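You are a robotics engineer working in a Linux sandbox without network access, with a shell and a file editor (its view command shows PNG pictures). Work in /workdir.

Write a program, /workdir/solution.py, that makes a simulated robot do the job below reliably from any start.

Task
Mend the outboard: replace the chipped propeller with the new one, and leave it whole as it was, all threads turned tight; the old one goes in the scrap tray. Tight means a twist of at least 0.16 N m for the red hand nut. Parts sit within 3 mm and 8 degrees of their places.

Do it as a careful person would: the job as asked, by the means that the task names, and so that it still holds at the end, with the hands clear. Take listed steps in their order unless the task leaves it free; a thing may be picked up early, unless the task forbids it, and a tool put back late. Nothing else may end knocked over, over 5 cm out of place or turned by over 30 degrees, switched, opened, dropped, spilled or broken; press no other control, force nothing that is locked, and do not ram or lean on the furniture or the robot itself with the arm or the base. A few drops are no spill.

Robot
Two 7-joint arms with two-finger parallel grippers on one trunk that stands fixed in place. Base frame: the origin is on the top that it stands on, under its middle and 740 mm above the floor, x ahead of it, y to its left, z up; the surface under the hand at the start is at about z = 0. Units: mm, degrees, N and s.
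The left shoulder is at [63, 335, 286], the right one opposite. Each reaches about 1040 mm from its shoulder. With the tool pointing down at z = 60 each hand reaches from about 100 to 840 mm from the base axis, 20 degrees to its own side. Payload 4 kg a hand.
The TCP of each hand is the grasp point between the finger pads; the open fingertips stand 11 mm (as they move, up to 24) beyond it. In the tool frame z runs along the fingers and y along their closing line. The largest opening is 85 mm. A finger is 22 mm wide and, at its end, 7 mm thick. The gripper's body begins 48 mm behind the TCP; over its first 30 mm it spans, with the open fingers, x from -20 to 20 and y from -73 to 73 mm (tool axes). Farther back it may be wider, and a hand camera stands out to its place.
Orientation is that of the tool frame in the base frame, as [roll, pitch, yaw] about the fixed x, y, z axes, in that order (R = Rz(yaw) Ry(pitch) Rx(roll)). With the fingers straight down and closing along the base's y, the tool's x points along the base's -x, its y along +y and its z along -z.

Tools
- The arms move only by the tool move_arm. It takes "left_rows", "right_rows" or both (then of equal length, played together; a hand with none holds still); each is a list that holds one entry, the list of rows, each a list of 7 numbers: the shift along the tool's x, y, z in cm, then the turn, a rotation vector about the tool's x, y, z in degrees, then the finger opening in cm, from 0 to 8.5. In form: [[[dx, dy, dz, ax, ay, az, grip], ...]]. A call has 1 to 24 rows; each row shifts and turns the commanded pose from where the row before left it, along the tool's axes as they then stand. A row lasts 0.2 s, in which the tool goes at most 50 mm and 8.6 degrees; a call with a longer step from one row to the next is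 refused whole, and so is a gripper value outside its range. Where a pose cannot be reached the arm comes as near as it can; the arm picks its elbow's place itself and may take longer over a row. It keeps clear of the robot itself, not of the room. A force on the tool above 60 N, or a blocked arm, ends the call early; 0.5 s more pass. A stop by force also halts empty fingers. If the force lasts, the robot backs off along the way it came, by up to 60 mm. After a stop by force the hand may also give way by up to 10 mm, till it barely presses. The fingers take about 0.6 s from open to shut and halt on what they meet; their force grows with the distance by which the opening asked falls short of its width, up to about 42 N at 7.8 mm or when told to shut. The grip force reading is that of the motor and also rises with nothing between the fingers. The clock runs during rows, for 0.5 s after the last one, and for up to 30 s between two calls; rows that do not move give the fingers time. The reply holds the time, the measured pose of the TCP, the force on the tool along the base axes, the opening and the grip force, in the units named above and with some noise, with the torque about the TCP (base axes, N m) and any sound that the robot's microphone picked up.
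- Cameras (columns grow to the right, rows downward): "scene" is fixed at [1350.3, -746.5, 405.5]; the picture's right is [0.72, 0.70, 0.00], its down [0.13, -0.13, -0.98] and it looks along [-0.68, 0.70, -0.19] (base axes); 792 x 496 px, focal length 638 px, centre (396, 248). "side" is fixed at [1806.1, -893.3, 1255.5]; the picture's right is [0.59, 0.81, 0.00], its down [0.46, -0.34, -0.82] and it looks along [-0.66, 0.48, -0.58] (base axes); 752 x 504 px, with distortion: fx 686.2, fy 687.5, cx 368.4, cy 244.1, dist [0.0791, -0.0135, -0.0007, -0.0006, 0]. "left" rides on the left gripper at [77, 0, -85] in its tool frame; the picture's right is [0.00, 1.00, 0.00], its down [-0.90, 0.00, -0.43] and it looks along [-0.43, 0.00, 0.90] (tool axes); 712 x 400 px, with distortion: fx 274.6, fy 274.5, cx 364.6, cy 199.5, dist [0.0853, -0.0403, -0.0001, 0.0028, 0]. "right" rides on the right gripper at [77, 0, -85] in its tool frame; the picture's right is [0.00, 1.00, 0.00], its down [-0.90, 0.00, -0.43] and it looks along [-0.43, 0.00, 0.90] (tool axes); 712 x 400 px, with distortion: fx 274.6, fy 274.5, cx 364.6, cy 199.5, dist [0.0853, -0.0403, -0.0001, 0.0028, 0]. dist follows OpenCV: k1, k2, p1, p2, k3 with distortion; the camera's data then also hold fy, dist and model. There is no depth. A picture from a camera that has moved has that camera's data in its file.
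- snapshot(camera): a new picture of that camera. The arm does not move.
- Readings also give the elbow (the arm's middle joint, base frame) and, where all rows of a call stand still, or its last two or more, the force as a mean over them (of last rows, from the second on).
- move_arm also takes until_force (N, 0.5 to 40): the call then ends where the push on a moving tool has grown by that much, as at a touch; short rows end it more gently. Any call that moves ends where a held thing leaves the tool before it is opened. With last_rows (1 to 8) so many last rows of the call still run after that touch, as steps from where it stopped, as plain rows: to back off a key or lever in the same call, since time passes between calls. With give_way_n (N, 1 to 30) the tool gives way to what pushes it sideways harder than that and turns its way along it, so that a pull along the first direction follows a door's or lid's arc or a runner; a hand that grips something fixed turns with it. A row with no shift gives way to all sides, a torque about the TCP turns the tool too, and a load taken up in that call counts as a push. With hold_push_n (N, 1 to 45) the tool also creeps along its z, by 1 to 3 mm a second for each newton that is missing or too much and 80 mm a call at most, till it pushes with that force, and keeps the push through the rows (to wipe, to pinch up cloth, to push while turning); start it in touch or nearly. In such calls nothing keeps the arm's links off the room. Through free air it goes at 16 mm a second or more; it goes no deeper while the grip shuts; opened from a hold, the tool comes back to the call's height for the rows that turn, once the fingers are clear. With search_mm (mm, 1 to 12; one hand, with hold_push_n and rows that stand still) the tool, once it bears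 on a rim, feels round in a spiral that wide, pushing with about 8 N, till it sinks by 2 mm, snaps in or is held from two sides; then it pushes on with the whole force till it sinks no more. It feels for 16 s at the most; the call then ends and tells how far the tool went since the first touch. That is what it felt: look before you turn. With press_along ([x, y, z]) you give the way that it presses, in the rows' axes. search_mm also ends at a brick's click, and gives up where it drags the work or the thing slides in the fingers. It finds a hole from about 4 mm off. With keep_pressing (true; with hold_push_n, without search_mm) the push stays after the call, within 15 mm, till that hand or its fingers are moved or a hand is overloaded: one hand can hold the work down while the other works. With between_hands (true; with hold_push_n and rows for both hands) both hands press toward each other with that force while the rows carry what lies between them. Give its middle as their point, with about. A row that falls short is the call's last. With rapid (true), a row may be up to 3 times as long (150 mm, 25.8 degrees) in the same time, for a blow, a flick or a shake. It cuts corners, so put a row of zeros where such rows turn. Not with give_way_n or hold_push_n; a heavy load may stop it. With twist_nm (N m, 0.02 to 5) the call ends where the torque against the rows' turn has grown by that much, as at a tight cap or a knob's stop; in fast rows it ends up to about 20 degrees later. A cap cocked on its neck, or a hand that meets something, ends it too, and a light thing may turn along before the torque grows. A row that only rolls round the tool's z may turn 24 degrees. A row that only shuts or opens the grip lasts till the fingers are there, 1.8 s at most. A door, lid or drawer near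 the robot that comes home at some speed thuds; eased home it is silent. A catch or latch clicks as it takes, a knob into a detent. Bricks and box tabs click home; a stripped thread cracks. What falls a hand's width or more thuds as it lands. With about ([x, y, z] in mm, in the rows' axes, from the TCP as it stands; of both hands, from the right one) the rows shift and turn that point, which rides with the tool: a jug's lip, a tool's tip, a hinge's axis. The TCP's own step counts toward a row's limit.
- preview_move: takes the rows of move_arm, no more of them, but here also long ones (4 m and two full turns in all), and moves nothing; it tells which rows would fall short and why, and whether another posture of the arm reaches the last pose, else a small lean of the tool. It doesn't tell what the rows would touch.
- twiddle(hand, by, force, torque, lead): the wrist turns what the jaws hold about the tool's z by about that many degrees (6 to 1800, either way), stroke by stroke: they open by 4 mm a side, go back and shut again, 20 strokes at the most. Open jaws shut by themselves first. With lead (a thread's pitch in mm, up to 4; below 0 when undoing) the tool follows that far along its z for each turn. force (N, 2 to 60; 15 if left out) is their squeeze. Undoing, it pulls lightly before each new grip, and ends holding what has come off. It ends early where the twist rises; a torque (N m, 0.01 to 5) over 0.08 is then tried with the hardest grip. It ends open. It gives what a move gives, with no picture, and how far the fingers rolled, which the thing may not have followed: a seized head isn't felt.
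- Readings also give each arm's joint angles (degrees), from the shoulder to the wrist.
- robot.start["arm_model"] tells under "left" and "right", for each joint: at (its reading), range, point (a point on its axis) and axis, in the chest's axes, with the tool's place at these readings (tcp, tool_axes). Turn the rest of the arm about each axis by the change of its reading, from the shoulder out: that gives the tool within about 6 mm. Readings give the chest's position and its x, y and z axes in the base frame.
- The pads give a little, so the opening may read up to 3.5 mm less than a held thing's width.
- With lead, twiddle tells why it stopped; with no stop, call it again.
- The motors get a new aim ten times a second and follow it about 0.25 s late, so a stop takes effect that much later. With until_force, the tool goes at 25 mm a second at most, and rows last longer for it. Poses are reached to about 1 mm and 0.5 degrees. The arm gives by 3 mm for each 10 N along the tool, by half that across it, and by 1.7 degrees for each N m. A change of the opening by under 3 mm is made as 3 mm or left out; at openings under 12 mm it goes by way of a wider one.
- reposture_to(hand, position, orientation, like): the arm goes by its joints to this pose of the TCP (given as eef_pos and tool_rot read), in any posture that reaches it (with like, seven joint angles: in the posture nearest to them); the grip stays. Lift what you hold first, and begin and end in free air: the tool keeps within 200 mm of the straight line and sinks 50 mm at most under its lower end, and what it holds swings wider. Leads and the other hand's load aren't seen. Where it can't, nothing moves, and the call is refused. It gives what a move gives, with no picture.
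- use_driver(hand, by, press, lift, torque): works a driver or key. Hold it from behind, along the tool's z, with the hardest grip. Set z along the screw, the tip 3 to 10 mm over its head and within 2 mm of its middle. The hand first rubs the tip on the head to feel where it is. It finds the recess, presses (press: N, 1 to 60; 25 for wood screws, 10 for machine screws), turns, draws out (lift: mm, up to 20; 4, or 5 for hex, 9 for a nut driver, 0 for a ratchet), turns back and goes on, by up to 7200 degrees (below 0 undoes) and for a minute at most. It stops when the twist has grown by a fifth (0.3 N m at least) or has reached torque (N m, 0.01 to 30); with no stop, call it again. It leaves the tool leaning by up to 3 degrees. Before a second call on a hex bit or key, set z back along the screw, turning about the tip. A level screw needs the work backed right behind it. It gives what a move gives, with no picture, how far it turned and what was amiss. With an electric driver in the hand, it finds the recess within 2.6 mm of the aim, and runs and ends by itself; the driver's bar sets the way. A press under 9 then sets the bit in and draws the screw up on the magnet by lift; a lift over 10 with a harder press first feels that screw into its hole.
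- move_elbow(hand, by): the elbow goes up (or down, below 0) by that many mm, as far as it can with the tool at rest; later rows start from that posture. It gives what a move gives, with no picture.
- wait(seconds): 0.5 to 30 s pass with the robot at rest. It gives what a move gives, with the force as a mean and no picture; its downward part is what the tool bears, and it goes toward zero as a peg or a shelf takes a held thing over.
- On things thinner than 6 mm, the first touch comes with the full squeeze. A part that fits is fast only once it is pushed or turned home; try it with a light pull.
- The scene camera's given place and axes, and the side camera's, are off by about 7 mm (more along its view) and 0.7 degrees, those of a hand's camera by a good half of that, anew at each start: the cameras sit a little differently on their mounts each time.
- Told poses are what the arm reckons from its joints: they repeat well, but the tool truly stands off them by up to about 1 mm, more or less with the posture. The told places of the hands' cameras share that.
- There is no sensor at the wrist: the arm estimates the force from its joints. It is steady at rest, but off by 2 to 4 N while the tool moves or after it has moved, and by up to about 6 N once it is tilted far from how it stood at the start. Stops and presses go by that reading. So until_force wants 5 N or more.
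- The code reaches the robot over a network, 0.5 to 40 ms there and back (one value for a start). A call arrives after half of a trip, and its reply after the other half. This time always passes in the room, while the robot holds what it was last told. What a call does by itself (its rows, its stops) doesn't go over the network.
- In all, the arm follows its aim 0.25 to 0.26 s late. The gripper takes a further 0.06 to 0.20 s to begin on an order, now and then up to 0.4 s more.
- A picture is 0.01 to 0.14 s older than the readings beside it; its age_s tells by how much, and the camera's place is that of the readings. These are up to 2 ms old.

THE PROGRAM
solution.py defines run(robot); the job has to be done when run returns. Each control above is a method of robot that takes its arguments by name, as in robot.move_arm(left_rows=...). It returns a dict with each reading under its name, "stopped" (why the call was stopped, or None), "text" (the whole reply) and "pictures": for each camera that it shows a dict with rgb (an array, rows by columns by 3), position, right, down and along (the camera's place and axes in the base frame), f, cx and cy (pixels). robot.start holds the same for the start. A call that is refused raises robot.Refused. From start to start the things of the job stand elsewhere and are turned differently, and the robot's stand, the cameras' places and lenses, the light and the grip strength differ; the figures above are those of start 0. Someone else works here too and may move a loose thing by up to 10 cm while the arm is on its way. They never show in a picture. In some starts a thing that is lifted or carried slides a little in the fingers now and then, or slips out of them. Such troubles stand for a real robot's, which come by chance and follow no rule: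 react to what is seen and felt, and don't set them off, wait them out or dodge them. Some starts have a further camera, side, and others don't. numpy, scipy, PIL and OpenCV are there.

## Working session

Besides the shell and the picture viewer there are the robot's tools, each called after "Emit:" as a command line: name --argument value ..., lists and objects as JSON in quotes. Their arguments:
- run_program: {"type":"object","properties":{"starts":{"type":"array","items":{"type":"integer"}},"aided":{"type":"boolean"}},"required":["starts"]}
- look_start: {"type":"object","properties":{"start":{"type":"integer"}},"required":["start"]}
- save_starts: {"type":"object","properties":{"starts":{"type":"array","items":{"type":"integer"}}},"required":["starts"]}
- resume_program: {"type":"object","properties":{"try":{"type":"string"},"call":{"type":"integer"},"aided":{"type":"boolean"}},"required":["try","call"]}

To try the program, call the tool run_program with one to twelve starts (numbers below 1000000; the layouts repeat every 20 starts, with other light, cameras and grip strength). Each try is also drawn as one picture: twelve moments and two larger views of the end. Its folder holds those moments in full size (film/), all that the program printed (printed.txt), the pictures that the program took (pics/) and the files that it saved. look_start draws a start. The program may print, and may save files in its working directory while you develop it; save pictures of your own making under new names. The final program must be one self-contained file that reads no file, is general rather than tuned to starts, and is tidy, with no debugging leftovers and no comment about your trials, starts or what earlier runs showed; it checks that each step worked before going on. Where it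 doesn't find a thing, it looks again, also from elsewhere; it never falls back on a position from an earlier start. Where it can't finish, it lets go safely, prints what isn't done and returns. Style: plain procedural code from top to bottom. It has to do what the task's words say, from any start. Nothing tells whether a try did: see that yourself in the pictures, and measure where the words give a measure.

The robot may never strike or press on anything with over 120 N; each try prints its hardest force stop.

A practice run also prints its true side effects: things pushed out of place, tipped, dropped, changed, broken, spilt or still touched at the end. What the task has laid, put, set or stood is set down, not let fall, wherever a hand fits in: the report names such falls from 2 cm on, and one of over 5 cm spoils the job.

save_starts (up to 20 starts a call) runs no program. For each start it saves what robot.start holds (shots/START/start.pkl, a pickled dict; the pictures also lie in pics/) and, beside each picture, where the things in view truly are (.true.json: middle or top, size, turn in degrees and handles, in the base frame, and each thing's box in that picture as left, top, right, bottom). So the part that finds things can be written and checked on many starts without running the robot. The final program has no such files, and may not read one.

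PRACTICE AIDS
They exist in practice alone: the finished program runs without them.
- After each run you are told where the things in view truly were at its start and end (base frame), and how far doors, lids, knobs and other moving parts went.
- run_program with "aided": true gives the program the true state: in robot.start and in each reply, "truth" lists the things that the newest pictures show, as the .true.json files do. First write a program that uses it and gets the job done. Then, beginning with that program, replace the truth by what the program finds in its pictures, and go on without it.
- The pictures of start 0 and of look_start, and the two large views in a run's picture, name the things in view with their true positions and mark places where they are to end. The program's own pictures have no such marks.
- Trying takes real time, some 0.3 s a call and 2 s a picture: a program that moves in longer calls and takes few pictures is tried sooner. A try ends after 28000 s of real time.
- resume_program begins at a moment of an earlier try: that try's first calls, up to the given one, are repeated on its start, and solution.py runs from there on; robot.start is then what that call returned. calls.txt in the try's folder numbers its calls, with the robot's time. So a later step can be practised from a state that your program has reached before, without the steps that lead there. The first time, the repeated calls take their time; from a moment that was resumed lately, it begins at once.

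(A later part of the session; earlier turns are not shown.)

```bash
cd /workdir && cat dev/src/c_vision.py dev/src/c2_fit.py
```

```text
# ---------------------------------------------------------------- seeing

def lens(pic):
    matrix = np.array([[pic['f'], 0, pic['cx']], [0, pic.get('fy', pic['f']), pic['cy']], [0, 0, 1.0]])
    return matrix, np.array(pic.get('dist', np.zeros(5)), float)


def project(pic, points):
    """Pixels of points in the base frame; what lies behind or far beside the camera falls off the picture."""
    matrix, (k1, k2, p1, p2, k3) = lens(pic)
    q = (np.asarray(points, float) - pic['position']) @ pic['axes'].T
    depth = np.maximum(q[..., 2], 1e-3)
    x, y = q[..., 0] / depth, q[..., 1] / depth
    r2 = np.minimum(x * x + y * y, 2.6)
    k = 1 + r2 * (k1 + r2 * (k2 + r2 * k3))
    u = x * k + 2 * p1 * x * y + p2 * (r2 + 2 * x * x)
    v = y * k + p1 * (r2 + 2 * y * y) + 2 * p2 * x * y
    uv = np.stack([u * matrix[0, 0] + matrix[0, 2], v * matrix[1, 1] + matrix[1, 2]], -1)
    return np.where(r2[..., None] < 2.6, uv - 0.5, -1e4)


def on_level(pic, pixels, z):
    """Where the rays through these pixels meet the level z."""
    flat = cv2.undistortPoints(np.reshape(pixels, (-1, 1, 2)).astype(float) + 0.5, *lens(pic))[:, 0]
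    rays = np.c_[flat, np.ones(len(flat))] @ pic['axes']
    return pic['position'] + rays * (z - pic['position'][2]) / np.minimum(rays[:, 2:], -1e-3)


def sample(image, uv):
    """Values of an image at pixels of any shape; zero off the picture."""
    out = [ndimage.map_coordinates(layer, [uv[..., 1], uv[..., 0]], order=1, output=np.float32)
           for layer in np.moveaxis(np.atleast_3d(image), 2, 0)]
    return out[0] if image.ndim == 2 else np.stack(out, -1)


def develop(raw):
    """A picture with its colours balanced on the blue top, and masks of the colours that matter."""
    pic = dict(raw, position=np.array(raw['position'], float),
               axes=np.array([raw['right'], raw['down'], raw['along']], float))
    rgb = cv2.GaussianBlur(raw['rgb'].astype(np.float32), (0, 0), 0.7) + 1
    r, g, b = np.moveaxis(rgb, 2, 0)
    bluish = (b > 1.18 * r) & (g > 1.12 * r) & (b > 0.95 * g) & (b > 50)
    if bluish.sum() > 2000:
        rgb *= TOP_COLOUR / np.median(rgb[bluish], axis=0)
    r, g, b = np.moveaxis(rgb, 2, 0)
    warmth = (g - b) / np.maximum(r - b, 1)
    grey = (b < 1.27 * r) & (r < 1.3 * b)
    glare = raw['rgb'][..., :2].min(axis=2) > 245
    masks = {'top': (b > 1.27 * r) & (g > 1.16 * r) & (b < 1.33 * g) & (b > 45),
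             'tray': (r > 1.5 * g) & (r > 2 * b) & (r > 115) & (warmth > 0.16) & (warmth < 0.48),
             'wood': (r > 1.4 * b) & (warmth > 0.48) & (warmth < 1.2) & (r > 30),
             'nut': (r > 1.7 * g) & (r > 55) & (warmth < 0.13),
             'cap': (rgb.max(axis=2) < 64) & (abs(r - b) < 14),
             'spacer': (b < np.where(g > 0.93 * r, 0.82, 0.59) * g) & (r > 60) & (r < 1.6 * g) & (g < 1.1 * r) | glare,
             'ring': grey & (g > 62) | glare, 'new': grey & (g > 85) | glare, 'old': grey & (g > 38)}
    pic.update({name: mask.astype(np.float32) for name, mask in masks.items()}, tone=np.log(rgb + 20))
    return pic


def blobs(mask, least):
    """The pixels (column, row) of each connected patch of a mask."""
    labels, _ = ndimage.label(mask)
    found = []
    for index, window in enumerate(ndimage.find_objects(labels), 1):
        rows, columns = np.nonzero(labels[window] == index)
        if len(rows) >= least:
            found.append(np.c_[columns + window[1].start, rows + window[0].start])
    return found


def ground_view(pic, name, z):
    """A mask of the picture laid onto the map's cells at the level z."""
    return sample(pic[name], project(pic, np.dstack([GRID, np.full(GRID.shape[:2], z)])))


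def cell(xy):
    index = np.rint((np.asarray(xy)[..., :2] - GRID[0, 0]) / CELL).astype(int)
    return tuple(np.moveaxis(np.clip(index, 0, np.array(GRID.shape[:2]) - 1), -1, 0))


def in_frame(origin, yaw):
    """The map's cells in a frame at `origin`, turned by `yaw`."""
    return (GRID - origin[:2]) @ spin('z', yaw)[:2, :2]


def distance_to(xy):
    return np.linalg.norm(GRID - np.asarray(xy)[:2], axis=2)


def carve(pic):
    """Lowers the height map wherever the picture shows the bare top behind."""
    clear = cv2.erode(pic['top'], np.ones((3, 3), np.uint8))
    for z in np.arange(0, TALLEST, 15.0):
        open_cells = S['heights'] > z
        points = np.c_[GRID[open_cells], np.full(open_cells.sum(), z)]
        S['heights'][open_cells] = np.where(sample(clear, project(pic, points)) > 0.9, z, S['heights'][open_cells])


def table_outline():
    """The cells of the top: all within the outline of its largest bare patch."""
    bare = ndimage.binary_opening(S['heights'] == 0, iterations=2)
    cells = np.vstack([b for b in blobs(bare, 200)] or [np.zeros((1, 2), int)])
    return cv2.fillConvexPoly(np.zeros(bare.shape, np.uint8), cv2.convexHull(cells.astype(np.int32)), 1) > 0


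def find_stack(pics):
    """Where the red nut on the shaft is, as most pictures agree."""
    level = SEAT['nut'] + 8
    seen = []
    for index, pic in enumerate(pics):
        for patch in blobs(cv2.dilate(pic['nut'], np.ones((3, 3), np.uint8)), 25):
            points = on_level(pic, patch, level)
            middle = points.mean(axis=0)
            width = np.ptp(patch, axis=0).max() * np.linalg.norm(middle - pic['position']) / pic['f']
            if 22 < width < 85 and S['heights'][cell(middle)] > 0 and S['table'][cell(middle)]:
                seen.append((index, middle[:2]))
    best = []
    for _, xy in seen:
        group = {index: other for index, other in seen if np.linalg.norm(other - xy) < 28}
        if len(group) > len(best):
            best = list(group.values())
    return np.median(best, axis=0) if len(best) >= 2 else None


def find_stand_yaw(pics):
    """The turn of the stand's wooden board about the shaft."""
    wood = sum(ground_view(pic, 'wood', BOARD_TOP) - ground_view(pic, 'top', BOARD_TOP) for pic in pics)
    scores = []
    for yaw in range(360):
        x, y = np.moveaxis(in_frame(S['shaft'], yaw), 2, 0)
        inside = np.minimum(STAND[0][0] - abs(x), np.minimum(y - STAND[0][1], STAND[0][2] - y))
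        scores.append((np.clip(inside / CELL + 0.5, 0, 1) * wood).sum())
    return float(np.argmax(ndimage.gaussian_filter1d(scores, 1.5, mode='wrap')))


def find_tray(pics, earlier=None):
    """Middle and turn of the orange tray; where the pictures leave it open, as near to `earlier` as they allow."""
    levels = (TRAY_FLOOR, TRAY_RIM)
    orange = sum(np.minimum(*(ground_view(pic, 'tray', z) for z in levels)) for pic in pics) * S['table']
    bare = sum(np.maximum(*(ground_view(pic, 'top', z) for z in levels)) for pic in pics)
    evidence = ((orange - bare) / np.maximum(orange + bare, 1)).astype(np.float32)

    def square(offsets, yaw):
        return np.clip((TRAY_HALF - abs(offsets @ spin('z', yaw)[:2, :2]).max(axis=2)) / CELL + 0.5, 0, 1)

    def pull(xy, yaw):
        if earlier is None:
            return 0
        return 0.15 * np.linalg.norm(xy - earlier[0], axis=-1) + 0.3 * abs(wrap(yaw - earlier[1], 90))

    best, offsets = (60, None), np.moveaxis(np.mgrid[-20:21, -20:21], 0, 2) * CELL
    for yaw in range(0, 90, 3):
        kernel = square(offsets, yaw).astype(np.float32)
        score = cv2.filter2D(evidence, -1, kernel, borderType=cv2.BORDER_CONSTANT) - pull(GRID, yaw)
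        if score.max() > best[0]:
            best = (score.max(), np.r_[GRID.reshape(-1, 2)[score.argmax()], yaw])
    if best[1] is None:
        return None
    fine = optimize.minimize(lambda q: pull(q[:2], q[2]) - (square(GRID - q[:2], q[2]) * evidence).sum(), best[1],
                             method='Nelder-Mead',
                             options={'initial_simplex': best[1] + np.diag([5, 5, 2, 0])[:, :3], 'xatol': 0.5}).x
    return fine[:2], fine[2]


def circle(radius, z, count=36):
    turns = np.linspace(0, 2 * np.pi, count, endpoint=False)
    return np.c_[radius * np.cos(turns), radius * np.sin(turns), np.full(count, z)]


def outline(pic, points):
    """The convex outline of some points in the picture, as evenly spaced pixels."""
    corners = cv2.convexHull(project(pic, points).astype(np.float32))[:, 0]
    corners = np.vstack([corners, corners[:1]])
    run = np.r_[0, np.cumsum(np.linalg.norm(np.diff(corners, axis=0), axis=1))]
    return np.stack([np.interp(np.linspace(0, run[-1], 60, endpoint=False), run, c) for c in corners.T], 1)


def direction(lean, towards):
    """The unit vector that leans that far from the vertical."""
    return above(math.sin(math.radians(lean)) * bearing(towards), math.cos(math.radians(lean)))


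def frame(up):
    """Axes whose z is `up`."""
    towards = spin('z', math.degrees(math.atan2(up[1], up[0])))
    return towards @ spin('y', math.degrees(math.acos(np.clip(up[2], -1, 1)))) @ towards.T


def depth(name, up):
    """How far a part's lowest point lies below its middle when its axis points along `up`."""
    return max(r * math.hypot(*up[:2]) - (z - HEIGHT[name] / 2) * up[2] for r, z in PROFILE[name])


def shape(pic, name, centre, up):
    """The closed curves along which a part shows edges: its outline first, then the circles on the face in view."""
    base, axes, end = centre - up * HEIGHT[name] / 2, frame(up), int((pic['position'] - centre) @ up > 0)
    body = np.vstack([circle(r, z) for r, z in PROFILE[name]])
    faces = [circle(r, HEIGHT[name] * end) for r in MARKS[name][end]]
    return [outline(pic, base + body @ axes.T)] + [project(pic, base + face @ axes.T) for face in faces]


def best_shift(pic, name, curves, reach):
    """The shift in pixels that lays a part's curves best on edges round its colour, and how well they then match."""
    def patch(image, uv):
        return cv2.getRectSubPix(image, (2 * reach + 1, 2 * reach + 1), tuple(map(float, uv)))

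    def contrast(uv, step):
        return (np.square(patch(pic['tone'], uv + step) - patch(pic['tone'], uv - step)).sum(axis=2) + 1e-4) ** 0.25

    edges = []
    for curve in curves:
        tangents = np.roll(curve, -1, 0) - np.roll(curve, 1, 0)
        for uv, along in zip(curve, tangents / (np.linalg.norm(tangents, axis=1)[:, None] + 1e-9)):
            edges.append(contrast(uv, np.array([along[1], -along[0]])) - contrast(uv, along))
    areas = [cv2.contourArea(curve.astype(np.float32)) for curve in curves]
    face = curves[1] if name in PROPELLERS or name in ('ring', 'spacer') and areas[1] > 0.5 * areas[0] else curves[0]
    colour = np.mean([patch(pic[name], uv) for uv in 0.75 * face[::2] + 0.25 * face.mean(axis=0)], axis=0)
    match = np.mean(edges, axis=0) * np.clip(2 * colour - 0.5, 0, 1)
    v, u = np.add(np.unravel_index(match[1:-1, 1:-1].argmax(), (2 * reach - 1,) * 2), 1)
    fine = [np.clip((c - a) / (2 * (2 * b - a - c) + 1e-6), -1, 1)
            for a, b, c in (match[v, u - 1:u + 2], match[v - 1:v + 2, u])]
    return np.array([u, v]) + fine - reach, match[v, u]


def in_view(pic, point, margin=12):
    rows, columns = pic['top'].shape
    u, v = project(pic, point)
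    return margin < u < columns - margin and margin < v < rows - margin


def fit(pic, name, centre, within, up=UP, deep=0):
    """Moves a part's middle to where it matches the picture best, and tells how well that is.

    It keeps its level, unless `deep` lets it go that far along the line of sight as well."""
    def shifted(middle, reach):
        if not in_view(pic, middle):
            return middle, 0.0
        shift, match = best_shift(pic, name, shape(pic, name, middle, up), reach)
        return on_level(pic, project(pic, middle) + shift, middle[2])[0], match

    distance = np.linalg.norm(centre - pic['position'])
    centre = shifted(centre, int(within * pic['f'] / distance) + 2)[0]
    sight = (centre - pic['position']) / distance
    trials = [shifted(centre + further * sight, 3 + deep) for further in range(-deep, deep + 1)]
    return max(trials, key=lambda trial: trial[1])


def fit_loose(pic, name, centre, within, up):
    """Like `fit`, for a part that lies by itself: a small one matches less where its colour goes on round it."""
    centre, match = fit(pic, name, centre, within, up)
    if match > 0 and name not in PROPELLERS:
        curve = shape(pic, name, centre, up)[0]
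        outward = curve - curve.mean(axis=0)
        match *= 1 - sample(pic[name], curve + 5 * outward / np.linalg.norm(outward, axis=1)[:, None]).mean()
    return centre, match


def blades(yaw):
    """Points all over a propeller's three blades, from its middle."""
    along, across, _ = np.vstack([circle(size, 0, 18) for size in (0.3, 0.6, 0.8, 0.95)]).T
    chord = 27.5 * across - 3.4 * along
    blade = np.c_[51 + 34 * along, 0.949 * chord, 0.316 * chord - 7]
    blade = blade[np.linalg.norm(blade[:, :2], axis=1) > 32]
    return np.vstack([blade @ spin('z', yaw - 93 + turn).T for turn in (0, 120, 240)])


def blade_yaw(pic, name, place):
    """A propeller's turn, and how clearly its blades show."""
    evidence, axes = pic[name] - pic['top'], frame(place['up'])
    cover = [sample(evidence, project(pic, place['at'] + blades(yaw) @ axes.T)).mean() for yaw in range(120)]
    cover = ndimage.gaussian_filter1d(cover, 3, mode='wrap')
    return float(cover.argmax()), np.ptp(cover) * (cover.max() > 0.4)


def scan(pic, name):
    """The places on the top where the picture seems to show a part, upright or lying, each with its match."""
    lying = {'cap': [direction(110, towards) for towards in range(0, 360, 45)], 'old': [], 'new': []}
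    ups = [UP] + lying.get(name, [direction(90, towards) for towards in range(0, 180, 20)])
    coloured = ndimage.maximum_filter(ground_view(pic, name, 0.7 * HEIGHT[name]), size=5) > 0.9
    near = distance_to(pic['position']) < 1.3 * pic['position'][2]
    spots = GRID[::5, ::5][(coloured & near & ndimage.binary_dilation(S['table'], iterations=3))[::5, ::5]]
    return [max((fit_loose(pic, name, above(xy, floor_at(xy) + depth(name, up)), 30, up) for up in ups),
                key=lambda trial: trial[1]) for xy in spots]


def crossing(pics, fits, guess):
    """The point nearest to the lines of sight from each picture through the middle fitted in it."""
    left, right = 1e-3 * np.eye(3), 1e-3 * guess
    for pic, (centre, match) in zip(pics, fits):
        sight = (centre - pic['position']) / np.linalg.norm(centre - pic['position'])
        across = (np.eye(3) - np.outer(sight, sight)) * match ** 2
        left, right = left + across, right + across @ centre
    return np.linalg.solve(left, right)


def fit_pose(pics, name, near):
    """Middle and axis of a part that lies anyhow near a point, and how well they match these pictures."""
    def trial(up, centre, within):
        centre = crossing(pics, [fit(pic, name, centre, within, up) for pic in pics], centre)
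        return {'at': centre, 'up': up, 'match': np.mean([fit_loose(pic, name, centre, 0, up)[1] for pic in pics])}

    def refined(place):
        for step in (10, 5, 5):
            ups = [frame(place['up']) @ direction(step, towards) for towards in range(0, 360, 60)]
            place = max((trial(up, place['at'], 3) for up in ups + [place['up']]), key=lambda other: other['match'])
        return place

    ups = [direction(lean, towards) for lean in range(0, 91 if name in ('nut', 'ring', 'spacer') else 181, 22)
           for towards in np.linspace(0, 360, 1 + int(14 * math.sin(math.radians(lean))), endpoint=False)]
    rough = sorted((trial(up, near, 30 if name in PROPELLERS else 18) for up in ups), key=lambda place: -place['match'])
    return max(map(refined, rough[:4]), key=lambda place: place['match'])


def brass_side(pics, place):
    """Above zero if the nut's upper side, the one with the broad brass ring, looks along the place's axis."""
    vote = 0.0
    for pic in pics:
        sight = pic['position'] - place['at']
        facing = sight @ place['up'] / np.linalg.norm(sight)
        rings = [circle(radius, np.sign(facing) * HEIGHT['nut'] / 2) @ frame(place['up']).T for radius in (6.5, 11)]
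        inner, outer = sample(pic['tone'] @ (1, -1, 0), project(pic, place['at'] + rings)).mean(axis=1)
        vote += facing * (0.7 - inner / max(outer, 0.2))
    return vote


def propeller_guesses(pics, name):
    """The places on the top that look most like a propeller of this colour, the likeliest first."""
    own, bare = (sum(ground_view(pic, mask, 20) for pic in pics) for mask in (name, 'top'))
    evidence = ((own - bare) / np.maximum(own + bare, 1) * S['table']).astype(np.float32)
    offsets = np.moveaxis(np.mgrid[-11:12, -11:12], 0, 2) * CELL
    away = np.linalg.norm(offsets, axis=2)
    scores = []
    for yaw in range(0, 120, 15):
        body = (np.linalg.norm(offsets[:, :, None] - blades(yaw)[:, :2], axis=3).min(axis=2) < 5) | (away < 34)
        around = ~body & (away < 110)
        scores.append(cv2.filter2D(evidence, -1, (body / body.sum() - around / around.sum()).astype(np.float32)))
    score = np.max(scores, axis=0) * (distance_to(S['shaft']) > 110)
    peaks = (score == ndimage.maximum_filter(score, size=13)) & (score > 0.5)
    return [xy for _, xy in sorted(zip(-score[peaks], GRID[peaks].tolist()))]


def remount(position, axes, error):
    """A camera's place and axes, put right by the error of its mount: three shifts and three turns."""
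    return position + error[:3] @ axes, Rotation.from_rotvec(error[3:], degrees=True).as_matrix() @ axes


def solve_mount(views, z):
    """The error of the hand camera's mount and the place of a thing at the level z that was seen in these views."""
    def misfit(unknown):
        terms = [unknown[:3] / 3, unknown[3:6] / 0.4]
        for position, axes, seen in views:
            position, axes = remount(position, axes, unknown[:6])
            miss = axes @ (above(unknown[6:], z) - position) - seen
            sight = seen / np.linalg.norm(seen)
            terms += [np.cross(miss, sight) / 0.3, [miss @ sight / 3]]
        return np.concatenate(terms)

    position, axes, seen = views[-1]
    best = optimize.least_squares(misfit, np.r_[np.zeros(6), (position + seen @ axes)[:2]], loss='soft_l1').x
    return best[:6], best[6:]
```

```bash
cd /workdir && cat dev/src/d_plan.py dev/src/e_look.py
```

```text
# ---------------------------------------------------------------- keeping clear

def solids(without=None):
    """What stands on the top, as upright boxes with round corners: x, y, turn, half sizes, rounding, bottom, top."""
    shaft, yaw = S['shaft'], S['stand_yaw']
    boxes = [(*(shaft + (start + end) / 2 * bearing(yaw + 90)), yaw, half, (end - start) / 2, 0, 0, top)
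             for half, start, end, top in STAND] + [(*shaft, 0, 0, 0, 6, 0, SHAFT_TOP)]
    middle, yaw = S['tray']
    boxes += [(*middle, yaw, TRAY_HALF, TRAY_HALF, 0, 0, TRAY_FLOOR)]
    boxes += [(*(middle + TRAY_HALF * bearing(a)), a, 0, TRAY_HALF, 5, 0, TRAY_RIM) for a in yaw + np.arange(4) * 90]
    for name, place in S['places'].items():
        if name != without and place:
            (x, y, z), up = place['at'], place['up']
            boxes.append((x, y, 0, 0, 0, WIDTH[name] / 2 + 2, z - depth(name, up), z + depth(name, -up)))
            for turn in (-93, 27, 147) if name in PROPELLERS else ():
                out, thick = frame(up) @ above(52 * bearing(place['yaw'] + turn), -7), 13 + 35 * math.hypot(*up[:2])
                boxes.append((x + out[0], y + out[1], math.degrees(math.atan2(out[1], out[0])), 8, 0, 28,
                              z + out[2] - thick, z + out[2] + thick))
    return np.array(boxes, float)


def gaps(points, boxes):
    """How far each point is from each box, seen from above."""
    dx, dy = (np.asarray(points)[..., None, k] - boxes[:, k] for k in (0, 1))
    cos, sin = np.cos(np.radians(boxes[:, 2])), np.sin(np.radians(boxes[:, 2]))
    x, y = abs(dx * cos + dy * sin) - boxes[:, 3], abs(dy * cos - dx * sin) - boxes[:, 4]
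    return np.hypot(np.maximum(x, 0), np.maximum(y, 0)) - boxes[:, 5]


def floor_at(xy):
    """The level of the board, the tray's floor or the top there."""
    boxes = solids()
    return boxes[:, 7].max(initial=0, where=(gaps(xy, boxes) <= 0) & np.isin(boxes[:, 7], (BOARD_TOP, TRAY_FLOOR)))


def obstacles(without=None):
    """The height of everything on the top as it now stands, leaving out one part."""
    boxes = solids(without)
    return np.maximum(S['heights'] * S['table'], ((gaps(GRID, boxes) < 4) * boxes[:, 7]).max(axis=2))


def surroundings(without=None, floor=0.0):
    """The known boxes that rise above a floor, and for each level how far each cell is from anything else."""
    boxes, heights = solids(without), S['heights'] * S['table']
    return boxes[boxes[:, 7] > floor + 2], np.array([ndimage.distance_transform_edt(heights <= z) * CELL
                                                     for z in np.arange(0, TALLEST + 20, CELL)])


def box_clearance(boxes, points):
    return np.max([gaps(points, boxes), boxes[:, 6] - points[:, 2:], points[:, 2:] - boxes[:, 7]], axis=0).min()


def hand_points(gap):
    """Points on the outside of the hand, in the tool's frame; the first twenty lie on the fingers."""
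    tip, half = fingertip(gap), gap / 2
    finger = [(half + 1, tip), (half + 8, tip), (half + 13, -8), (half + 26, -32), (half + 31, -50)]
    points = [(x, side * y, z) for x in (-11, 11) for side in (-1, 1) for y, z in finger]
    points += [(x, y, -48) for x in (-20, 20) for y in (-20, 20)]
    points += [(*(52 * bearing(a)), z) for a in range(0, 360, 45) for z in (-80, -140, -200, -260, -320)]
    points += [(x, y, z) for x in (60, 92) for y in (-22, 22) for z in (-70, -105)]
    return np.array(points, float)


def hand_at(point, heading, tilt, gap):
    """Points on the hand at a pose, and round the forearm where it leaves the wrist."""
    axes = tool_axes(heading, tilt)
    return point + np.vstack([hand_points(gap) @ axes.T, circle(95, 40, 8) - HAND * axes[:, 2]])


def clearance(room, hand, point, heading, tilt, gap, run_in=0.0):
    """The room that a hand has as it comes down and then in along its fingers to a pose; none if out of reach."""
    back = -run_in * tool_axes(heading, tilt)[:, 2]
    if not all(arm_plan(point + shift, heading, tilt, hand) for shift in (0, back, back + 50 * UP)):
        return -1.0
    way = [0 * back, back / 2] + [back + rise * UP for rise in (0, 40, 80, 120)]
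    points = (hand_at(point, heading, tilt, gap) + np.array(way)[:, None]).reshape(-1, 3)
    where = np.c_[np.maximum(points[:, 2] - 3, 0), points[:, :2] - GRID[0, 0]] / CELL
    return min(box_clearance(room[0], points), ndimage.map_coordinates(room[1], where.T, order=1, mode='nearest').min())


def grip_point(name, place, heading, tilt=0.0):
    """Where the TCP is when the jaws hold a part: a propeller by the end of its hub, the others as low as they can."""
    at, up, lean = place['at'], place['up'], 11 * math.sin(math.radians(tilt))
    if name in PROPELLERS:
        tips = at + up * (13 if up[2] > 0 else -16) + 0.5 * abs(lean) * UP
    else:
        tips = at + (1.7 + abs(lean) - depth(name, up)) * UP
    return tips + above(0.8 * lean * bearing(heading), 0) - fingertip(WIDTH[name]) * tool_axes(heading, tilt)[:, 2]


def hang(heading, tilt=0.0):
    """From the TCP to the middle of the held part."""
    return tool_axes(heading, tilt) @ S['hang']


def way_to(goal, heading, tilt, margin):
    """Stops that lead up, round the shoulder over everything on the way, and down to the goal."""
    start, (heading0, tilt0) = pose()[0], attitude()
    if np.linalg.norm((goal - start)[:2]) < 10 and abs(heading - heading0) < 5 and abs(tilt - tilt0) < 5:
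        return [(goal, heading, tilt)]
    hub, held = SHOULDER[S['hand']][:2], S['held']
    heights = ndimage.maximum_filter(obstacles(held), size=5)
    ends = np.array([(np.linalg.norm(p[:2] - hub), azimuth(p), p[2], *stance)
                     for p, stance in ((start, (heading0, tilt0)), (goal, (heading, tilt)))])
    way = np.linspace(*ends, 2 + int(np.linalg.norm((goal - start)[:2]) // 15))
    needs = []
    for reach, swing, _, *stance in way:
        points = hand_at(0, *stance, WIDTH[held] if held else S['grip'][S['hand']])
        if held:
            underside = np.vstack([circle(share * RADIUS[held], -HEIGHT[held] / 2, 12) for share in (0, 0.5, 1)])
            points = np.vstack([points, underside + hang(*stance) - SLIDE * UP])
        needs.append(np.max(heights[cell(hub + reach * bearing(swing) + points[:, :2])] - points[:, 2]) + margin)
    stops = []
    for index in [*range(0, len(way) - 1, 5), len(way) - 1]:
        reach, swing, level, *stance = way[index]
        point = above(hub + reach * bearing(swing), max(level, *needs[max(index - 5, 0):]))
        while point[2] > level + 5 and not arm_plan(point, *stance, S['hand']) and reach > 400:
            point[2] -= 5
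        stops.append((point, *stance))
    return stops + [(goal, heading, tilt)]


def travel(goal, heading, tilt=0.0):
    """Takes the hand to a pose in free air; where that fails it tries again higher up, then in a fresh posture."""
    for attempt in range(3):
        raise_elbow()
        stopped = play(route(way_to(goal, heading, tilt, 12 + 40 * attempt), 40))
        check_hold()
        if not stopped and 3 < np.linalg.norm(pose()[0] - goal) < 30:
            raise_elbow()
            stopped = move(goal, heading, tilt)
        if not stopped and np.linalg.norm(pose()[0] - goal) < 8 and abs(attitude()[0] - heading) < 5:
            return
        move(pose()[0] + 30 * UP)
        if attempt:
            unwind()
    raise Stuck('the hand did not get through to %s' % np.round(goal))


def check_hold():
    if S['held'] and (reading('finger_gap') < 5 or 'left the tool' in (S['last']['stopped'] or '')):
        raise Lost()


# ---------------------------------------------------------------- looking round

def look():
    """A picture from the camera of the hand in use, with what its own fingers and their load hide marked."""
    hand = S['hand']
    pic = develop(S['robot'].snapshot(camera=hand)['pictures'][hand])
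    pic['position'], pic['axes'] = remount(pic['position'], pic['axes'], S['mount'][hand])
    p, axes = pose()
    fingers = hand_points(reading('finger_gap'))[:20]
    pic['hidden'] = np.zeros_like(pic['top'])
    for side in (-1, 1):
        corners = project(pic, p + fingers[side * fingers[:, 1] > 0] @ axes.T).astype(np.int32)
        cv2.fillConvexPoly(pic['hidden'], cv2.convexHull(corners[corners[:, 0] > -5000]), 1)
    for name in ('cap', 'ring', 'old', 'new'):
        pic[name] *= 1 - pic['hidden']
    if S['held']:
        load = shape(pic, S['held'], p + axes @ S['hang'], axes @ S['axis'])[0]
        cv2.fillConvexPoly(pic['hidden'], load.astype(np.int32), 1)
    return pic


def rest_pose():
    return REST * (1, SIDE[S['hand']], 1), 90.0 * SIDE[S['hand']]


def withdraw():
    """Takes the empty hand up and out of the way."""
    goal, heading = rest_pose()
    move(above(pose()[0], max(pose()[0][2], 300)))
    travel(goal, heading)


def use(hand):
    if hand != S['hand']:
        withdraw()
        S['hand'] = hand


def survey():
    """Maps the top from above and finds the outboard, the tray and the likely places of the new propeller."""
    pics = [develop(S['robot'].start['pictures'][hand]) for hand in SIDE]
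    for S['hand'] in SIDE:
        swing_to(*rest_pose())
        pics.append(look())
    for x, y in ((480, 200), (300, 120), (540, 400)):
        for S['hand'] in SIDE:
            move(np.array([x, y * SIDE[S['hand']], 440.0]))
            pics.append(look())
            move(*rest_pose())
        for pic in pics:
            carve(pic)
        S['table'] = table_outline()
        S['shaft'], S['tray'] = find_stack(pics), find_tray(pics)
        if S['shaft'] is not None and S['tray'] and propeller_guesses(pics, 'new'):
            return pics
    raise Stuck('the outboard, the tray and the new propeller were not all seen')


def choose_hand(places):
    """The hand whose shoulder lies at the most comfortable distance from these places."""
    return min(SIDE, key=lambda hand: sum((np.linalg.norm(xy - SHOULDER[hand][:2]) - 430) ** 2 for xy in places))


def calibrate():
    """Looks at the cap from all round, which tells where the shaft is and how the hand's camera sits."""
    hand, side, level = S['hand'], SIDE[S['hand']], SEAT['cap'] + HEIGHT['cap'] / 2
    swing, views, pics = azimuth(S['shaft']), [], []
    move(above((pose()[0][:2] + S['shaft']) / 2, 400), swing + 90 * side)
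    for z, turn in ((290, 90), (290, 0), (290, -90), (245, -90), (245, 90)):
        if z < 290 and len(views) < 2:
            raise Stuck('the cap on the shaft was not made out')
        raise_elbow()
        if pics:
            play(roll_rows(attitude()[0] - swing - turn * side))
        settle(above(S['shaft'], z), swing + turn * side, within=1.5)
        pics.append(look())
        centre, match = fit(pics[-1], 'cap', above(S['shaft'], level), 12 if views else 30, deep=8)
        if match > 0.27:
            told = remount(pics[-1]['position'], pics[-1]['axes'], -S['mount'][hand])
            views.append((*told, pics[-1]['axes'] @ (centre - pics[-1]['position'])))
            S['mount'][hand], S['shaft'] = solve_mount(views, level)
    return pics[:3]


def on_shaft(name, lift=0.0):
    return {'at': above(S['shaft'], SEAT[name] + HEIGHT[name] / 2 + lift), 'up': UP, 'yaw': S['stand_yaw'],
            'mounted': True}


def get_bearings():
    """Finds everything that the job needs, and keeps in the map only what else stands on the top."""
    pics = survey()
    S['hand'] = S['worker'] = choose_hand([S['shaft'], propeller_guesses(pics, 'new')[0]])
    for pic in calibrate():
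        carve(pic)
        pics.append(pic)
    S['stand_yaw'] = find_stand_yaw(pics)
    S['work'] = azimuth(S['shaft']) + wrap(S['stand_yaw'] + 15 - azimuth(S['shaft']), 30)
    S['places'] = {name: on_shaft(name) for name in ('cap', 'nut', 'ring', 'spacer', 'old')}
    S['heights'][(gaps(GRID, solids()).min(axis=2) < 28) | (distance_to(S['shaft']) < 100)] = 0
    guess = above(propeller_guesses(pics, 'new')[0], HEIGHT['new'] / 2)
    look_again('new', guess)
    for at in (guess, S['places']['new']['at']):
        if np.linalg.norm(at - S['places']['new']['at']) < 130:
            S['heights'][distance_to(at) < 105] = 0
    S['places']['new']['fresh'] = False


def viewpoint(room, hand, target, heading, lowest):
    """The nearest place from which a hand's camera has a free sight of a point, or None."""
    axes = tool_axes(heading)
    offsets = np.mgrid[-240:241:60, -240:241:60, lowest:400:40].reshape(3, -1).T
    ahead, aside, high = ((offsets @ axes + CAMERA) * (1, 1, -1)).T
    in_picture = (ahead > -0.03 * high) & (ahead < 0.6 * high) & (abs(aside) < 0.7 * high)
    for offset in sorted(offsets[in_picture], key=np.linalg.norm):
        sight = offset + axes @ CAMERA
        line = target + np.linspace(25 * sight / np.linalg.norm(sight), sight, 25)
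        if box_clearance(room[0], line) > 5 and clearance(room, hand, target + offset, heading, 0, 85) > 25:
            return target + offset
    return None


def pictures_of(target, lowest):
    """Up to three pictures of a point from different sides, by the hand that gets the most of them."""
    room, plans = surroundings(), []
    for hand in sorted(SIDE, key=lambda hand: hand != S['worker']):
        views = {}
        for turn in (90, -90, 0, 45, -45, 120, -120):
            heading = azimuth(target, hand) + turn
            point = viewpoint(room, hand, target, heading, lowest) if len(views) < 3 else None
            if point is not None:
                views[heading] = point
        plans.append((hand, views))
    hand, views = max(plans, key=lambda plan: len(plan[1]))
    pics = []
    if views:
        use(hand)
        S['grip'][hand] = 85
    for heading in sorted(views, reverse=bool(attitude()[0] > azimuth(target))):
        with contextlib.suppress(Stuck):
            travel(views[heading], heading)
            pics.append(look())
            carve(pics[-1])
    return pics


def is_free(name, at):
    """Whether no other part is known to be at a place."""
    return all(other == name or not place or np.linalg.norm(place['at'] - at) > (40 if other in PROPELLERS else 9)
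               for other, place in S['places'].items())


def examine(name, near):
    """Looks closely at a place; if the part is there, notes how it lies."""
    pics = pictures_of(near, 80)
    if len(pics) < 2:
        return False
    place = dict(fit_pose(pics, name, near), yaw=0.0, fresh=True)
    at, up = place['at'], place['up']
    if name == 'nut' and brass_side(pics, place) < 0:
        place['up'] = -up
    if abs(up[2]) > math.cos(math.radians(9)):
        place['up'] = np.sign(place['up'][2]) * UP
    raised = at[2] - depth(name, place['up']) - floor_at(at)
    at[2] -= raised * (raised < 5)
    clearness = 1.0
    if name in PROPELLERS:
        place['yaw'], clearness = max((blade_yaw(pic, name, place) for pic in pics), key=lambda seen: seen[1])
    boxes = solids()
    support = boxes[:, 7].max(initial=0, where=gaps(at, boxes) < RADIUS[name])
    if place['match'] > 0.19 and clearness > 0.3 and -16 < raised < support - floor_at(at) + 10 and is_free(name, at):
        S['places'][name] = place
        S['heights'][distance_to(at) < WIDTH[name] / 2 + 12] = 0
        return True
    return False


def find(name, near):
    """Searches for a part, first round a point, then round the outboard, then all over the top."""
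    S['places'][name], tried = None, []
    round_stand = [S['shaft'] + spin('z', S['stand_yaw'])[:2, :2] @ xy for xy in ((-70, 60), (70, 60), (0, -130))]
    all_over = sorted(GRID[::25, ::25][S['table'][::25, ::25]], key=lambda xy: np.linalg.norm(xy - near[:2]))
    for spot in [near, *round_stand, *all_over]:
        pics = pictures_of(above(spot, 20), 240)
        if pics and name == 'old':
            S['tray'] = find_tray(pics, S['tray']) or S['tray']
        limit = len(tried) + 3
        for at, match in sorted((seen for pic in pics for seen in scan(pic, name)), key=lambda seen: -seen[1]):
            new = all(np.linalg.norm(at - other) > 18 for other in tried)
            if match > 0.18 and len(tried) < limit and new and is_free(name, at):
                tried.append(at)
                if examine(name, at):
                    return
    raise Hidden('the %s was not found' % TITLE[name])


def look_again(name, near):
    """Makes sure of where and how a part lies that should be near a point."""
    S['places'][name] = None
    if not examine(name, near):
        find(name, near)
```

```bash
cd /workdir && cat dev/src/f_steps.py
```

```text
# ---------------------------------------------------------------- taking and setting down

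def opening(name):
    return WIDTH[name] + 24


def stands_right(name, place):
    return place['up'][2] == 1 or place['up'][2] == -1 and name in EITHER_WAY_UP


def grips(name, place, wanted):
    """The ways to take a part and, if need be, to set it down better: cost, hand, heading, tilt, gap and end tilt.

    A lying part is righted by taking it at one tilt and setting it down at another; an overturned nut takes two
    goes. Any other grip only serves to shift it to where there is room for that."""
    up, slant = place['up'], math.hypot(*place['up'][:2])
    square = math.degrees(math.atan2(up[1], up[0])) if slant else place['yaw'] + 15
    for hand, turn, tilt in itertools.product(SIDE, range(-120, 121, 10), {wanted, -45, -25, 0, 20, 35, 50}):
        swing = azimuth(place['at'], hand)
        heading = swing + wrap(square - swing, 30) + turn
        along, across = up[:2] @ bearing(heading), abs(up[:2] @ bearing(heading + 90))
        pitch = math.degrees(math.atan2(along, up[2]))
        pitch = wrap(pitch - 45, 360 if name in ('cap', 'nut') else 180) + 45
        end = tilt + (90 if pitch > 140 else pitch)
        cost = 0.01 * abs(turn) + 0.02 * abs(tilt - wanted) + 3 * (hand != S['worker'])
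        if stands_right(name, place):
            cost += 4 * ((hand, tilt) != (S['worker'], wanted)) + (turn % 30 > 0)
        elif across < 0.2 and -55 < end < 70:
            cost += 10 * across + 0.1 * max(end - 50, 0) + 0.1 * abs(tilt) * (not slant and name == 'new')
        else:
            cost, end = cost + SHIFTING + 8 * across * abs(along), tilt
        for gap in (opening(name), WIDTH[name] + 11) if across < 0.2 else (opening(name),):
            yield cost + 2 * (gap < opening(name)), hand, heading, tilt, gap, float(np.clip(end, -45, 56))


def choose_grip(name, place, room, wanted=0.0, blocked=(), worst=-np.inf):
    """The grip with the most room at the least cost, leaving out those in which the hand has met something."""
    best = (worst, None)
    for cost, hand, heading, tilt, gap, end in sorted(grips(name, place, wanted)):
        if 12 - cost <= best[0]:
            break
        if not any(abs(wrap(heading - h)) < 15 and tilt == t for h, t in blocked):
            space = clearance(room, hand, grip_point(name, place, heading, tilt), heading, tilt, gap, HOVER)
            if space > 1 and min(space, 12) - cost > best[0]:
                best = (min(space, 12) - cost, (hand, heading, tilt, gap, end))
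    return best[1]


def still_there(name, reach):
    """Checks a part's place in a new picture and puts it right; tells whether the part was seen there."""
    place, pic = S['places'][name], look()
    at, match = fit(pic, name, place['at'], reach, place['up'])
    yaw, clearness = blade_yaw(pic, name, dict(place, at=at)) if name in PROPELLERS else (place['yaw'], 1.0)
    seen = match > 0.27 and clearness > 0.3
    if seen:
        place.update(at=at, yaw=yaw if reach > 10 else place['yaw'])
    return seen


def approach(name, heading, tilt, gap):
    """Brings the open jaws round a part, looking on the way; tells whether they got there."""
    place, back = S['places'][name], -HOVER * tool_axes(heading, tilt)[:, 2]
    fresh, yaw = place.pop('fresh', False), place['yaw']
    S['grip'][S['hand']] = gap
    travel(grip_point(name, place, heading, tilt) + back, heading, tilt)
    if tilt > -30 and not still_there(name, 14) and not fresh:
        return False
    heading += wrap(place['yaw'] - yaw, 30)
    point = grip_point(name, place, heading, tilt)
    settle(point + back, heading, tilt, within=1.5)
    there = not move(point, heading, tilt, step=10, until_force=10) or np.linalg.norm(pose()[0] - point) < 4
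    if there and (tilt < 0 or still_there(name, 7) or fresh):
        settle(grip_point(name, place, heading, tilt), heading, tilt)
        return True
    move(point + back)
    return False


def shut_on(name):
    """Grips a part, and notes how it hangs in the hand."""
    place, (heading, tilt) = S['places'][name], attitude()
    axes = tool_axes(heading, tilt)
    S['hang'], S['axis'] = axes.T @ (place['at'] - pose()[0]) * (1, 0, 1), axes.T @ place['up']
    S['twist'] = round((place['yaw'] - heading + 15) / 30) * 30 - 15
    jaws(0)
    S['held'] = name
    check_hold()
    if stands_right(name, place) and abs(reading('finger_gap') - WIDTH[name]) > 6:
        raise Lost()


def note_sag():
    """Reads from a picture how far the held part has slid down in the upright fingers."""
    pic, heading = look(), attitude()[0]
    expected = pose()[0] + hang(heading)
    centre, match = fit(pic, S['held'], expected - 2 * UP, 9, deep=7)
    if match > 0.14:
        sight, ahead = centre - pic['position'], above(bearing(heading), 0)
        level = pic['position'][2] + sight[2] * ((expected - pic['position']) @ ahead) / (sight @ ahead)
        S['hang'][2] -= np.clip(level - expected[2], -14, 8) * (abs(level - expected[2]) > 1.5)


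def turn_over(name):
    """Passes an overturned propeller to the other hand, which so holds it the right way up."""
    def go(distance, tilt, shift=0):
        side = SIDE[S['hand']]
        move(MEETING + (0, distance * side, 0) - shift, 90 * side, tilt)

    giver, taker, hung = S['hand'], 'left' if S['hand'] == 'right' else 'right', S['hang']
    unwind()
    for S['hand'] in (taker, giver):
        go(300, 0)
        go(150, -90)
    go(0, -90, hang(90 * SIDE[giver], -90))
    check_hold()
    middle = pose()[0] + pose()[1] @ hung
    S['hand'], S['hang'] = taker, np.array([0, 0, 13 + fingertip(WIDTH[name])])
    point = middle - hang(90 * SIDE[taker], -90)
    jaws(85)
    settle(point + (0, 30 * SIDE[taker], 0), 90 * SIDE[taker], -90)
    move(point, step=10, until_force=10)
    jaws(0)
    if abs(reading('finger_gap') - WIDTH[name]) > 6:
        giver, taker, S['hang'] = taker, giver, hung
    else:
        S['axis'] = -UP
    S['hand'] = giver
    jaws(85)
    for S['hand'] in (giver, taker):
        go(150, -90)
        go(300, 0)
    S['hand'] = giver
    move(*rest_pose())
    S['hand'] = taker
    check_hold()


def room_round(name):
    place = S['places'][name]
    return surroundings(name, place['at'][2] - depth(name, place['up']))


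def make_room(name):
    """Sets aside a loose part that keeps the hands from this one."""
    at = S['places'][name]['at']
    for other, place in S['places'].items():
        loose = place and other not in (name, 'old', *stack())
        if loose and np.linalg.norm(place['at'] - at) < RADIUS[other] + 50:
            if choose_grip(other, place, room_round(other)):
                carry_out(set_aside, other)
                return look_again(name, at)
    raise Hidden('no hand gets at the %s' % TITLE[name])


def take(name, wanted=0.0):
    """Leaves a part upright in the working hand at the wanted tilt; one that lies awkwardly is laid better first."""
    blocked = []
    if S['places'][name] is None:
        find(name, S['shaft'])
    for _ in range(12):
        place = S['places'][name]
        if name in stack():
            use(S['worker'])
            return take_off(name, wanted)
        grip = choose_grip(name, place, room_round(name), wanted, blocked)
        if grip is None:
            make_room(name)
            continue
        hand, heading, tilt, gap, end = grip
        use(hand)
        if not approach(name, heading, tilt, gap):
            find(name, place['at'])
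            blocked = blocked + [(heading, tilt)] if np.linalg.norm(S['places'][name]['at'] - place['at']) < 6 else []
            continue
        shut_on(name)
        move(pose()[0] + 8 * UP)
        back_off()
        check_hold()
        if stands_right(name, place) and (hand, tilt) == (S['worker'], wanted):
            return None
        if name == 'new' and place['up'][2] == -1 and tilt == 0:
            turn_over(name)
        park(name, end)
        unwind()
        look_again(name, S['places'][name]['at'])
        blocked = []
    raise Stuck('the %s could not be taken' % TITLE[name])


def lower(z):
    """Goes straight down, slowly at the last, till the load rests; tells how far above the level z that is."""
    for level, step in ((z + 3, 4), (z - 4, 1.2)):
        for _ in range(4):
            before = pose()[0][2]
            stopped = before > level + 0.5 and move(above(pose()[0], level), step=step, until_force=6)
            check_hold()
            if not stopped:
                break
            if pose()[0][2] > before - 1 or pose()[0][2] < z + 1.5:
                return pose()[0][2] - z
    return pose()[0][2] - z


def release(name, place):
    jaws(opening(name))
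    S['held'], S['places'][name] = None, place
    move(pose()[0] + HOVER * UP)


def laid_down(name, xy, floor, heading, tilt):
    """The place of the held part when it is set down at a spot, and where the TCP then is."""
    up = tool_axes(heading, tilt) @ S['axis']
    at = above(xy, floor + depth(name, up))
    point = at - hang(heading, tilt)
    point[2] += max(0.0, floor + 1 - hand_at(point, heading, tilt, WIDTH[name])[:20, 2].min())
    return {'at': at, 'up': np.sign(up[2]) * UP if abs(up[2]) > 0.93 else up, 'yaw': heading + S['twist']}, point


def parking_spot(name, tilt):
    """A free spot on the top near the outboard that the working hand reaches, and the heading to get there with."""
    room, heights = surroundings(name), obstacles(name)
    free, low, inland = (ndimage.distance_transform_edt(m) * CELL for m in (heights == 0, heights < 70, S['table']))
    score = (2 * np.minimum(free, RADIUS[name] + 55) + np.minimum(low, 140) + np.minimum(inland, 220)
             - 0.6 * distance_to(S['shaft']))
    reach = distance_to(SHOULDER[S['worker']])
    usable = (inland > 60) & (GRID[..., 0] > 150) & (reach > 290) & (reach < 650)
    turns = (0, 30, -30, 60, -60, 90, -90)
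    for needed in (30, 12):
        spots = usable & (free > RADIUS[name] + needed + 8)
        for xy in GRID[spots][np.argsort(-score[spots])]:
            for heading in azimuth(xy) + np.array(turns[::-1] if tilt > 40 else turns):
                place, point = laid_down(name, xy, 0, heading, tilt)
                if (clearance(room, S['hand'], point, heading, tilt, opening(name)) > needed
                        and arm_plan(point + 110 * UP, heading, tilt, S['hand'])
                        and (stands_right(name, place) or choose_grip(name, place, room, worst=16 - SHIFTING))):
                    return xy, heading
    raise Stuck('there is no room to set the %s down' % TITLE[name])


def park(name, tilt=None):
    """Sets the held part down on a bare spot of the top, with the hand at this tilt or as it is."""
    tilt = round(attitude()[1] / 5) * 5 if tilt is None else tilt
    for _ in range(6):
        xy, heading = parking_spot(name, tilt)
        place, point = laid_down(name, xy, 0, heading, tilt)
        travel(point + 110 * UP, heading, tilt)
        pic = look()
        spot = project(pic, above(xy, 0) + np.vstack([circle(r, 0) for r in (8, 16, 24, 32)]))
        if name in PROPELLERS or abs(tilt) > 42 or sample(np.maximum(pic['top'], pic['hidden']), spot).mean() > 0.8:
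            move(point + 20 * UP)
            check_hold()
            if lower(point[2]) < SLIDE + 4:
                return release(name, place)
            move(point + 110 * UP)
        S['heights'][distance_to(xy) < 45] = 60
    raise Stuck('no bare spot was found for the %s' % TITLE[name])


# ---------------------------------------------------------------- working on the shaft

def stack():
    """The parts that are on the shaft, from the top down."""
    return [name for name in TITLE if (S['places'][name] or {}).get('mounted')]


def reach_shaft(name, heading, tilt=0.0):
    """Brings the open jaws round the uppermost part on the shaft."""
    point = grip_point(name, S['places'][name], heading, tilt)
    S['grip'][S['hand']] = opening(name)
    for _ in range(3):
        travel(above(point, max(point[2] + HOVER, SHAFT_TOP + 40)), heading, tilt)
        if not move(point, heading, tilt, step=10, until_force=10) or pose()[0][2] < point[2] + 3:
            return settle(point, heading, tilt)
    raise Stuck('the fingers do not get round the %s' % TITLE[name])


def pull_cap():
    level = pose()[0][2]
    for force in (25, 35, 45):
        play([row()] * 5, hold_push_n=force, press_along=(pose()[1].T @ UP).tolist())
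        check_hold()
        if pose()[0][2] > level + 20 and abs(reading('contact_force')[2]) < 10:
            return
    raise Stuck('the cap does not come off')


def unscrew():
    """Turns the nut back half a turn at a time, till a light pull lifts it."""
    place, start = S['places']['nut'], S['work'] - 90
    reach_shaft('nut', start)
    for _ in range(24):
        jaws(0)
        play([row((0, 0, -PITCH / 16), (0, 0, -22.5))] * 8)
        place['at'][2] = min(place['at'][2] + PITCH / 2, on_shaft('nut', THREAD)['at'][2])
        if place['at'][2] > on_shaft('nut', THREAD - 1)['at'][2]:
            if not move(pose()[0] + 8 * UP, step=2, until_force=8):
                place['loose'] = True
                place['at'][2] += 8
                return
        jaws(WIDTH['nut'] + 14)
        play(roll_rows(180))
        settle(grip_point('nut', place, start), start, within=1)
    raise Stuck('the nut does not come off')


def over_shaft(name, heading, tilt=0.0):
    """Where the TCP is when the held part hangs clear above the shaft's end."""
    return above(S['shaft'], SHAFT_TOP + SLIDE + 8 + HEIGHT[name] / 2) - hang(heading, tilt)


def take_off(name, tilt):
    """Lifts the uppermost part off the shaft."""
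    if name == 'nut' and not S['places'][name].get('loose'):
        unscrew()
    else:
        reach_shaft(name, S['work'], tilt)
    shut_on(name)
    if name == 'cap':
        pull_cap()
    clear = over_shaft(name, *attitude())[2]
    if pose()[0][2] < clear:
        move(above(pose()[0], clear), step=15)
    check_hold()


def thread_on(name):
    """Lowers the held part over the shaft till it rests on what is below it."""
    heading = S['work'] + wrap(S['stand_yaw'] - S['twist'] - S['work'], 120 if name in PROPELLERS else 30)
    place = on_shaft(name, THREAD if name == 'nut' else 0)
    travel(over_shaft(name, heading), heading)
    for _ in range(3):
        note_sag()
        settle(over_shaft(name, heading), heading)
        for feel in range(3):
            if feel:
                play([row()] * 3, hold_push_n=7, search_mm=4)
                check_hold()
            if lower(place['at'][2] - hang(heading)[2]) < 6:
                return dict(place, loose=True)
        move(above(pose()[0], over_shaft(name, heading)[2]), step=15)
        check_hold()
    park(name)
    return None


def tighten():
    """Screws the nut down half a turn at a time; tells whether it came tight at the end of its thread."""
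    place, start = S['places']['nut'], S['work'] + 90
    for stroke in range(20):
        jaws(WIDTH['nut'] + 14)
        play(roll_rows(attitude()[0] - start))
        settle(grip_point('nut', place, start), start, within=1)
        idle = reading('wrist_torque')[2]
        jaws(0)
        count = 8 if stroke < 10 else 24
        stopped = play([row((0, 0, PITCH / 2 / count), (0, 0, 180 / count))] * count, twist_nm=0.35)
        place['at'][2] = max(place['at'][2] - PITCH / 2, on_shaft('nut')['at'][2])
        for _ in range(12 if stopped else 0):
            if reading('wrist_torque')[2] - idle > 0.48:
                place['loose'] = False
                return stroke >= 9
            play([row(turn=(0, 0, 2))])
    return False


def press_cap():
    """Presses on the cap's tip with the shut fingers; tells whether it snapped home."""
    jaws(0)
    tip = above(S['shaft'], SEAT['cap'] + HEIGHT['cap'] + fingertip(0))
    settle(tip + 12 * UP, S['work'])
    S['heard'] = []
    lower(tip[2])
    for _ in range(16):
        if any('snap' in sound for sound in S['heard']) or reading('contact_force')[2] > 50:
            break
        play([row((0, 0, 1))] * 2)
    play([row((0, 0, -20))] * 2)
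    return any('snap' in sound for sound in S['heard'])


def sits_on_shaft(name):
    """Whether the picture from above shows the part at its own level on the shaft."""
    S['grip'][S['hand']] = 85
    for turn in (0, 60):
        travel(above(S['shaft'], SEAT[name] + HEIGHT[name] + 70), S['work'] + turn)
        centre, match = fit(look(), name, on_shaft(name)['at'], 8)
        if match > 0.12 and np.linalg.norm(centre[:2] - S['shaft']) < 3:
            return True
    return False


# ---------------------------------------------------------------- the steps of the job

def set_aside(name):
    far = np.linalg.norm(S['shaft'] - SHOULDER[S['worker']][:2]) > 500
    take(name, 40.0 if name == 'cap' and far and name in stack() else 0.0)
    park(name)
    return True


def scrap(name):
    """Sets the chipped propeller down in the middle of the tray."""
    over_tray, heading = {'at': above(S['tray'][0], 80), 'up': UP}, azimuth(S['tray'][0], S['worker'])
    tilt = next((tilt for tilt in range(0, 60, 5)
                 if arm_plan(grip_point(name, over_tray, heading, tilt), heading, tilt, S['worker'])), 60)
    take(name, tilt)
    for _ in range(4):
        S['tray'] = find_tray([look()], S['tray']) or S['tray']
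        place, point = laid_down(name, S['tray'][0], TRAY_FLOOR, heading, tilt)
        if np.linalg.norm((pose()[0] - point)[:2]) < 25:
            move(above(point, pose()[0][2]))
            if lower(point[2]) < SLIDE + 2:
                release(name, place)
                if not still_there(name, 14):
                    look_again(name, place['at'])
                return np.linalg.norm(S['places'][name]['at'] - place['at']) < 20
        travel(point + 42 * UP, heading, tilt)
    park(name)
    return False


def mount(name):
    take(name)
    place = thread_on(name)
    if place is None:
        return False
    S['held'], S['places'][name] = None, place
    fast = tighten() if name == 'nut' else True
    release(name, place)
    if name == 'cap':
        fast = press_cap()
    return fast and sits_on_shaft(name)


def align(name):
    """Turns the propeller on the shaft till its blades stand as the old one's did; tells if they already did."""
    S['grip'][S['hand']] = 85
    travel(above(S['shaft'], SHAFT_TOP + 40), S['work'])
    place = S['places'][name]
    yaw, clearness = blade_yaw(look(), name, place)
    error = wrap(yaw - S['stand_yaw'], 120)
    if abs(error) < 3.5 or clearness < 0.3:
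        return True
    heading = S['work'] + wrap(error, 30)
    reach_shaft(name, heading)
    jaws(0)
    play(roll_rows(error, 5))
    release(name, place)
    return False


def recover(name):
    """Finds a part again that has left the fingers."""
    S['held'] = None
    near = pose()[0]
    jaws(opening(name))
    back_off()
    if np.linalg.norm(near[:2] - S['shaft']) < 60:
        place = on_shaft(name, THREAD if name == 'nut' else 0)
        travel(above(S['shaft'], SEAT[name] + HEIGHT[name] + 70), S['work'])
        centre, match = fit(look(), name, place['at'], 8)
        if match > 0.15 and np.linalg.norm(centre[:2] - S['shaft']) < 4:
            S['places'][name] = dict(place, loose=True)
            return
    find(name, near)


def carry_out(step, name):
    for _ in range(6):
        try:
            if step(name):
                return
        except Lost:
            recover(name)
    raise Stuck('it failed again and again')


def let_go(refused):
    """Sets down whatever the hand still holds and takes the hand clear."""
    try:
        if S['held']:
            park(S['held'])
        jaws(85)
        withdraw()
    except (Stuck, Lost, refused) as trouble:
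        print('The hand could not be taken clear:', trouble)


def plan(mounted, hidden):
    """The steps of the job with these parts on the shaft; hidden parts are fetched once the shaft is bare."""
    return ([('scrap the', scrap, name) if name == 'old' else ('take off the', set_aside, name) for name in mounted]
            + [('fetch the', set_aside, name) for name in hidden]
            + [('put on the', mount, name) for name in ('new', 'spacer', 'ring')]
            + [('align the', align, 'new'), ('screw on the', mount, 'nut'), ('press on the', mount, 'cap')])


def run(robot):
    S.clear()
    S.update(robot=robot, last=robot.start, hand='right', held=None, heard=[], places={},
             grip={hand: 85.0 for hand in SIDE}, mount={hand: np.zeros(6) for hand in SIDE},
             heights=np.full(GRID.shape[:2], TALLEST))
    hidden = []
    to_do = plan(('cap', 'nut', 'ring', 'spacer', 'old'), hidden)
    try:
        get_bearings()
        while to_do:
            _, step, name = to_do[0]
            try:
                carry_out(step, name)
                to_do.pop(0)
            except Hidden:
                if name in hidden or not stack():
                    raise
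                hidden.append(name)
                to_do = plan(stack(), hidden)
        print('The outboard is mended.')
    except (Stuck, robot.Refused) as trouble:
        print('Stopped:', trouble)
        print('Not done:', '; '.join('%s %s' % (words, TITLE[name]) for words, _, name in to_do))
    let_go(robot.Refused)
```

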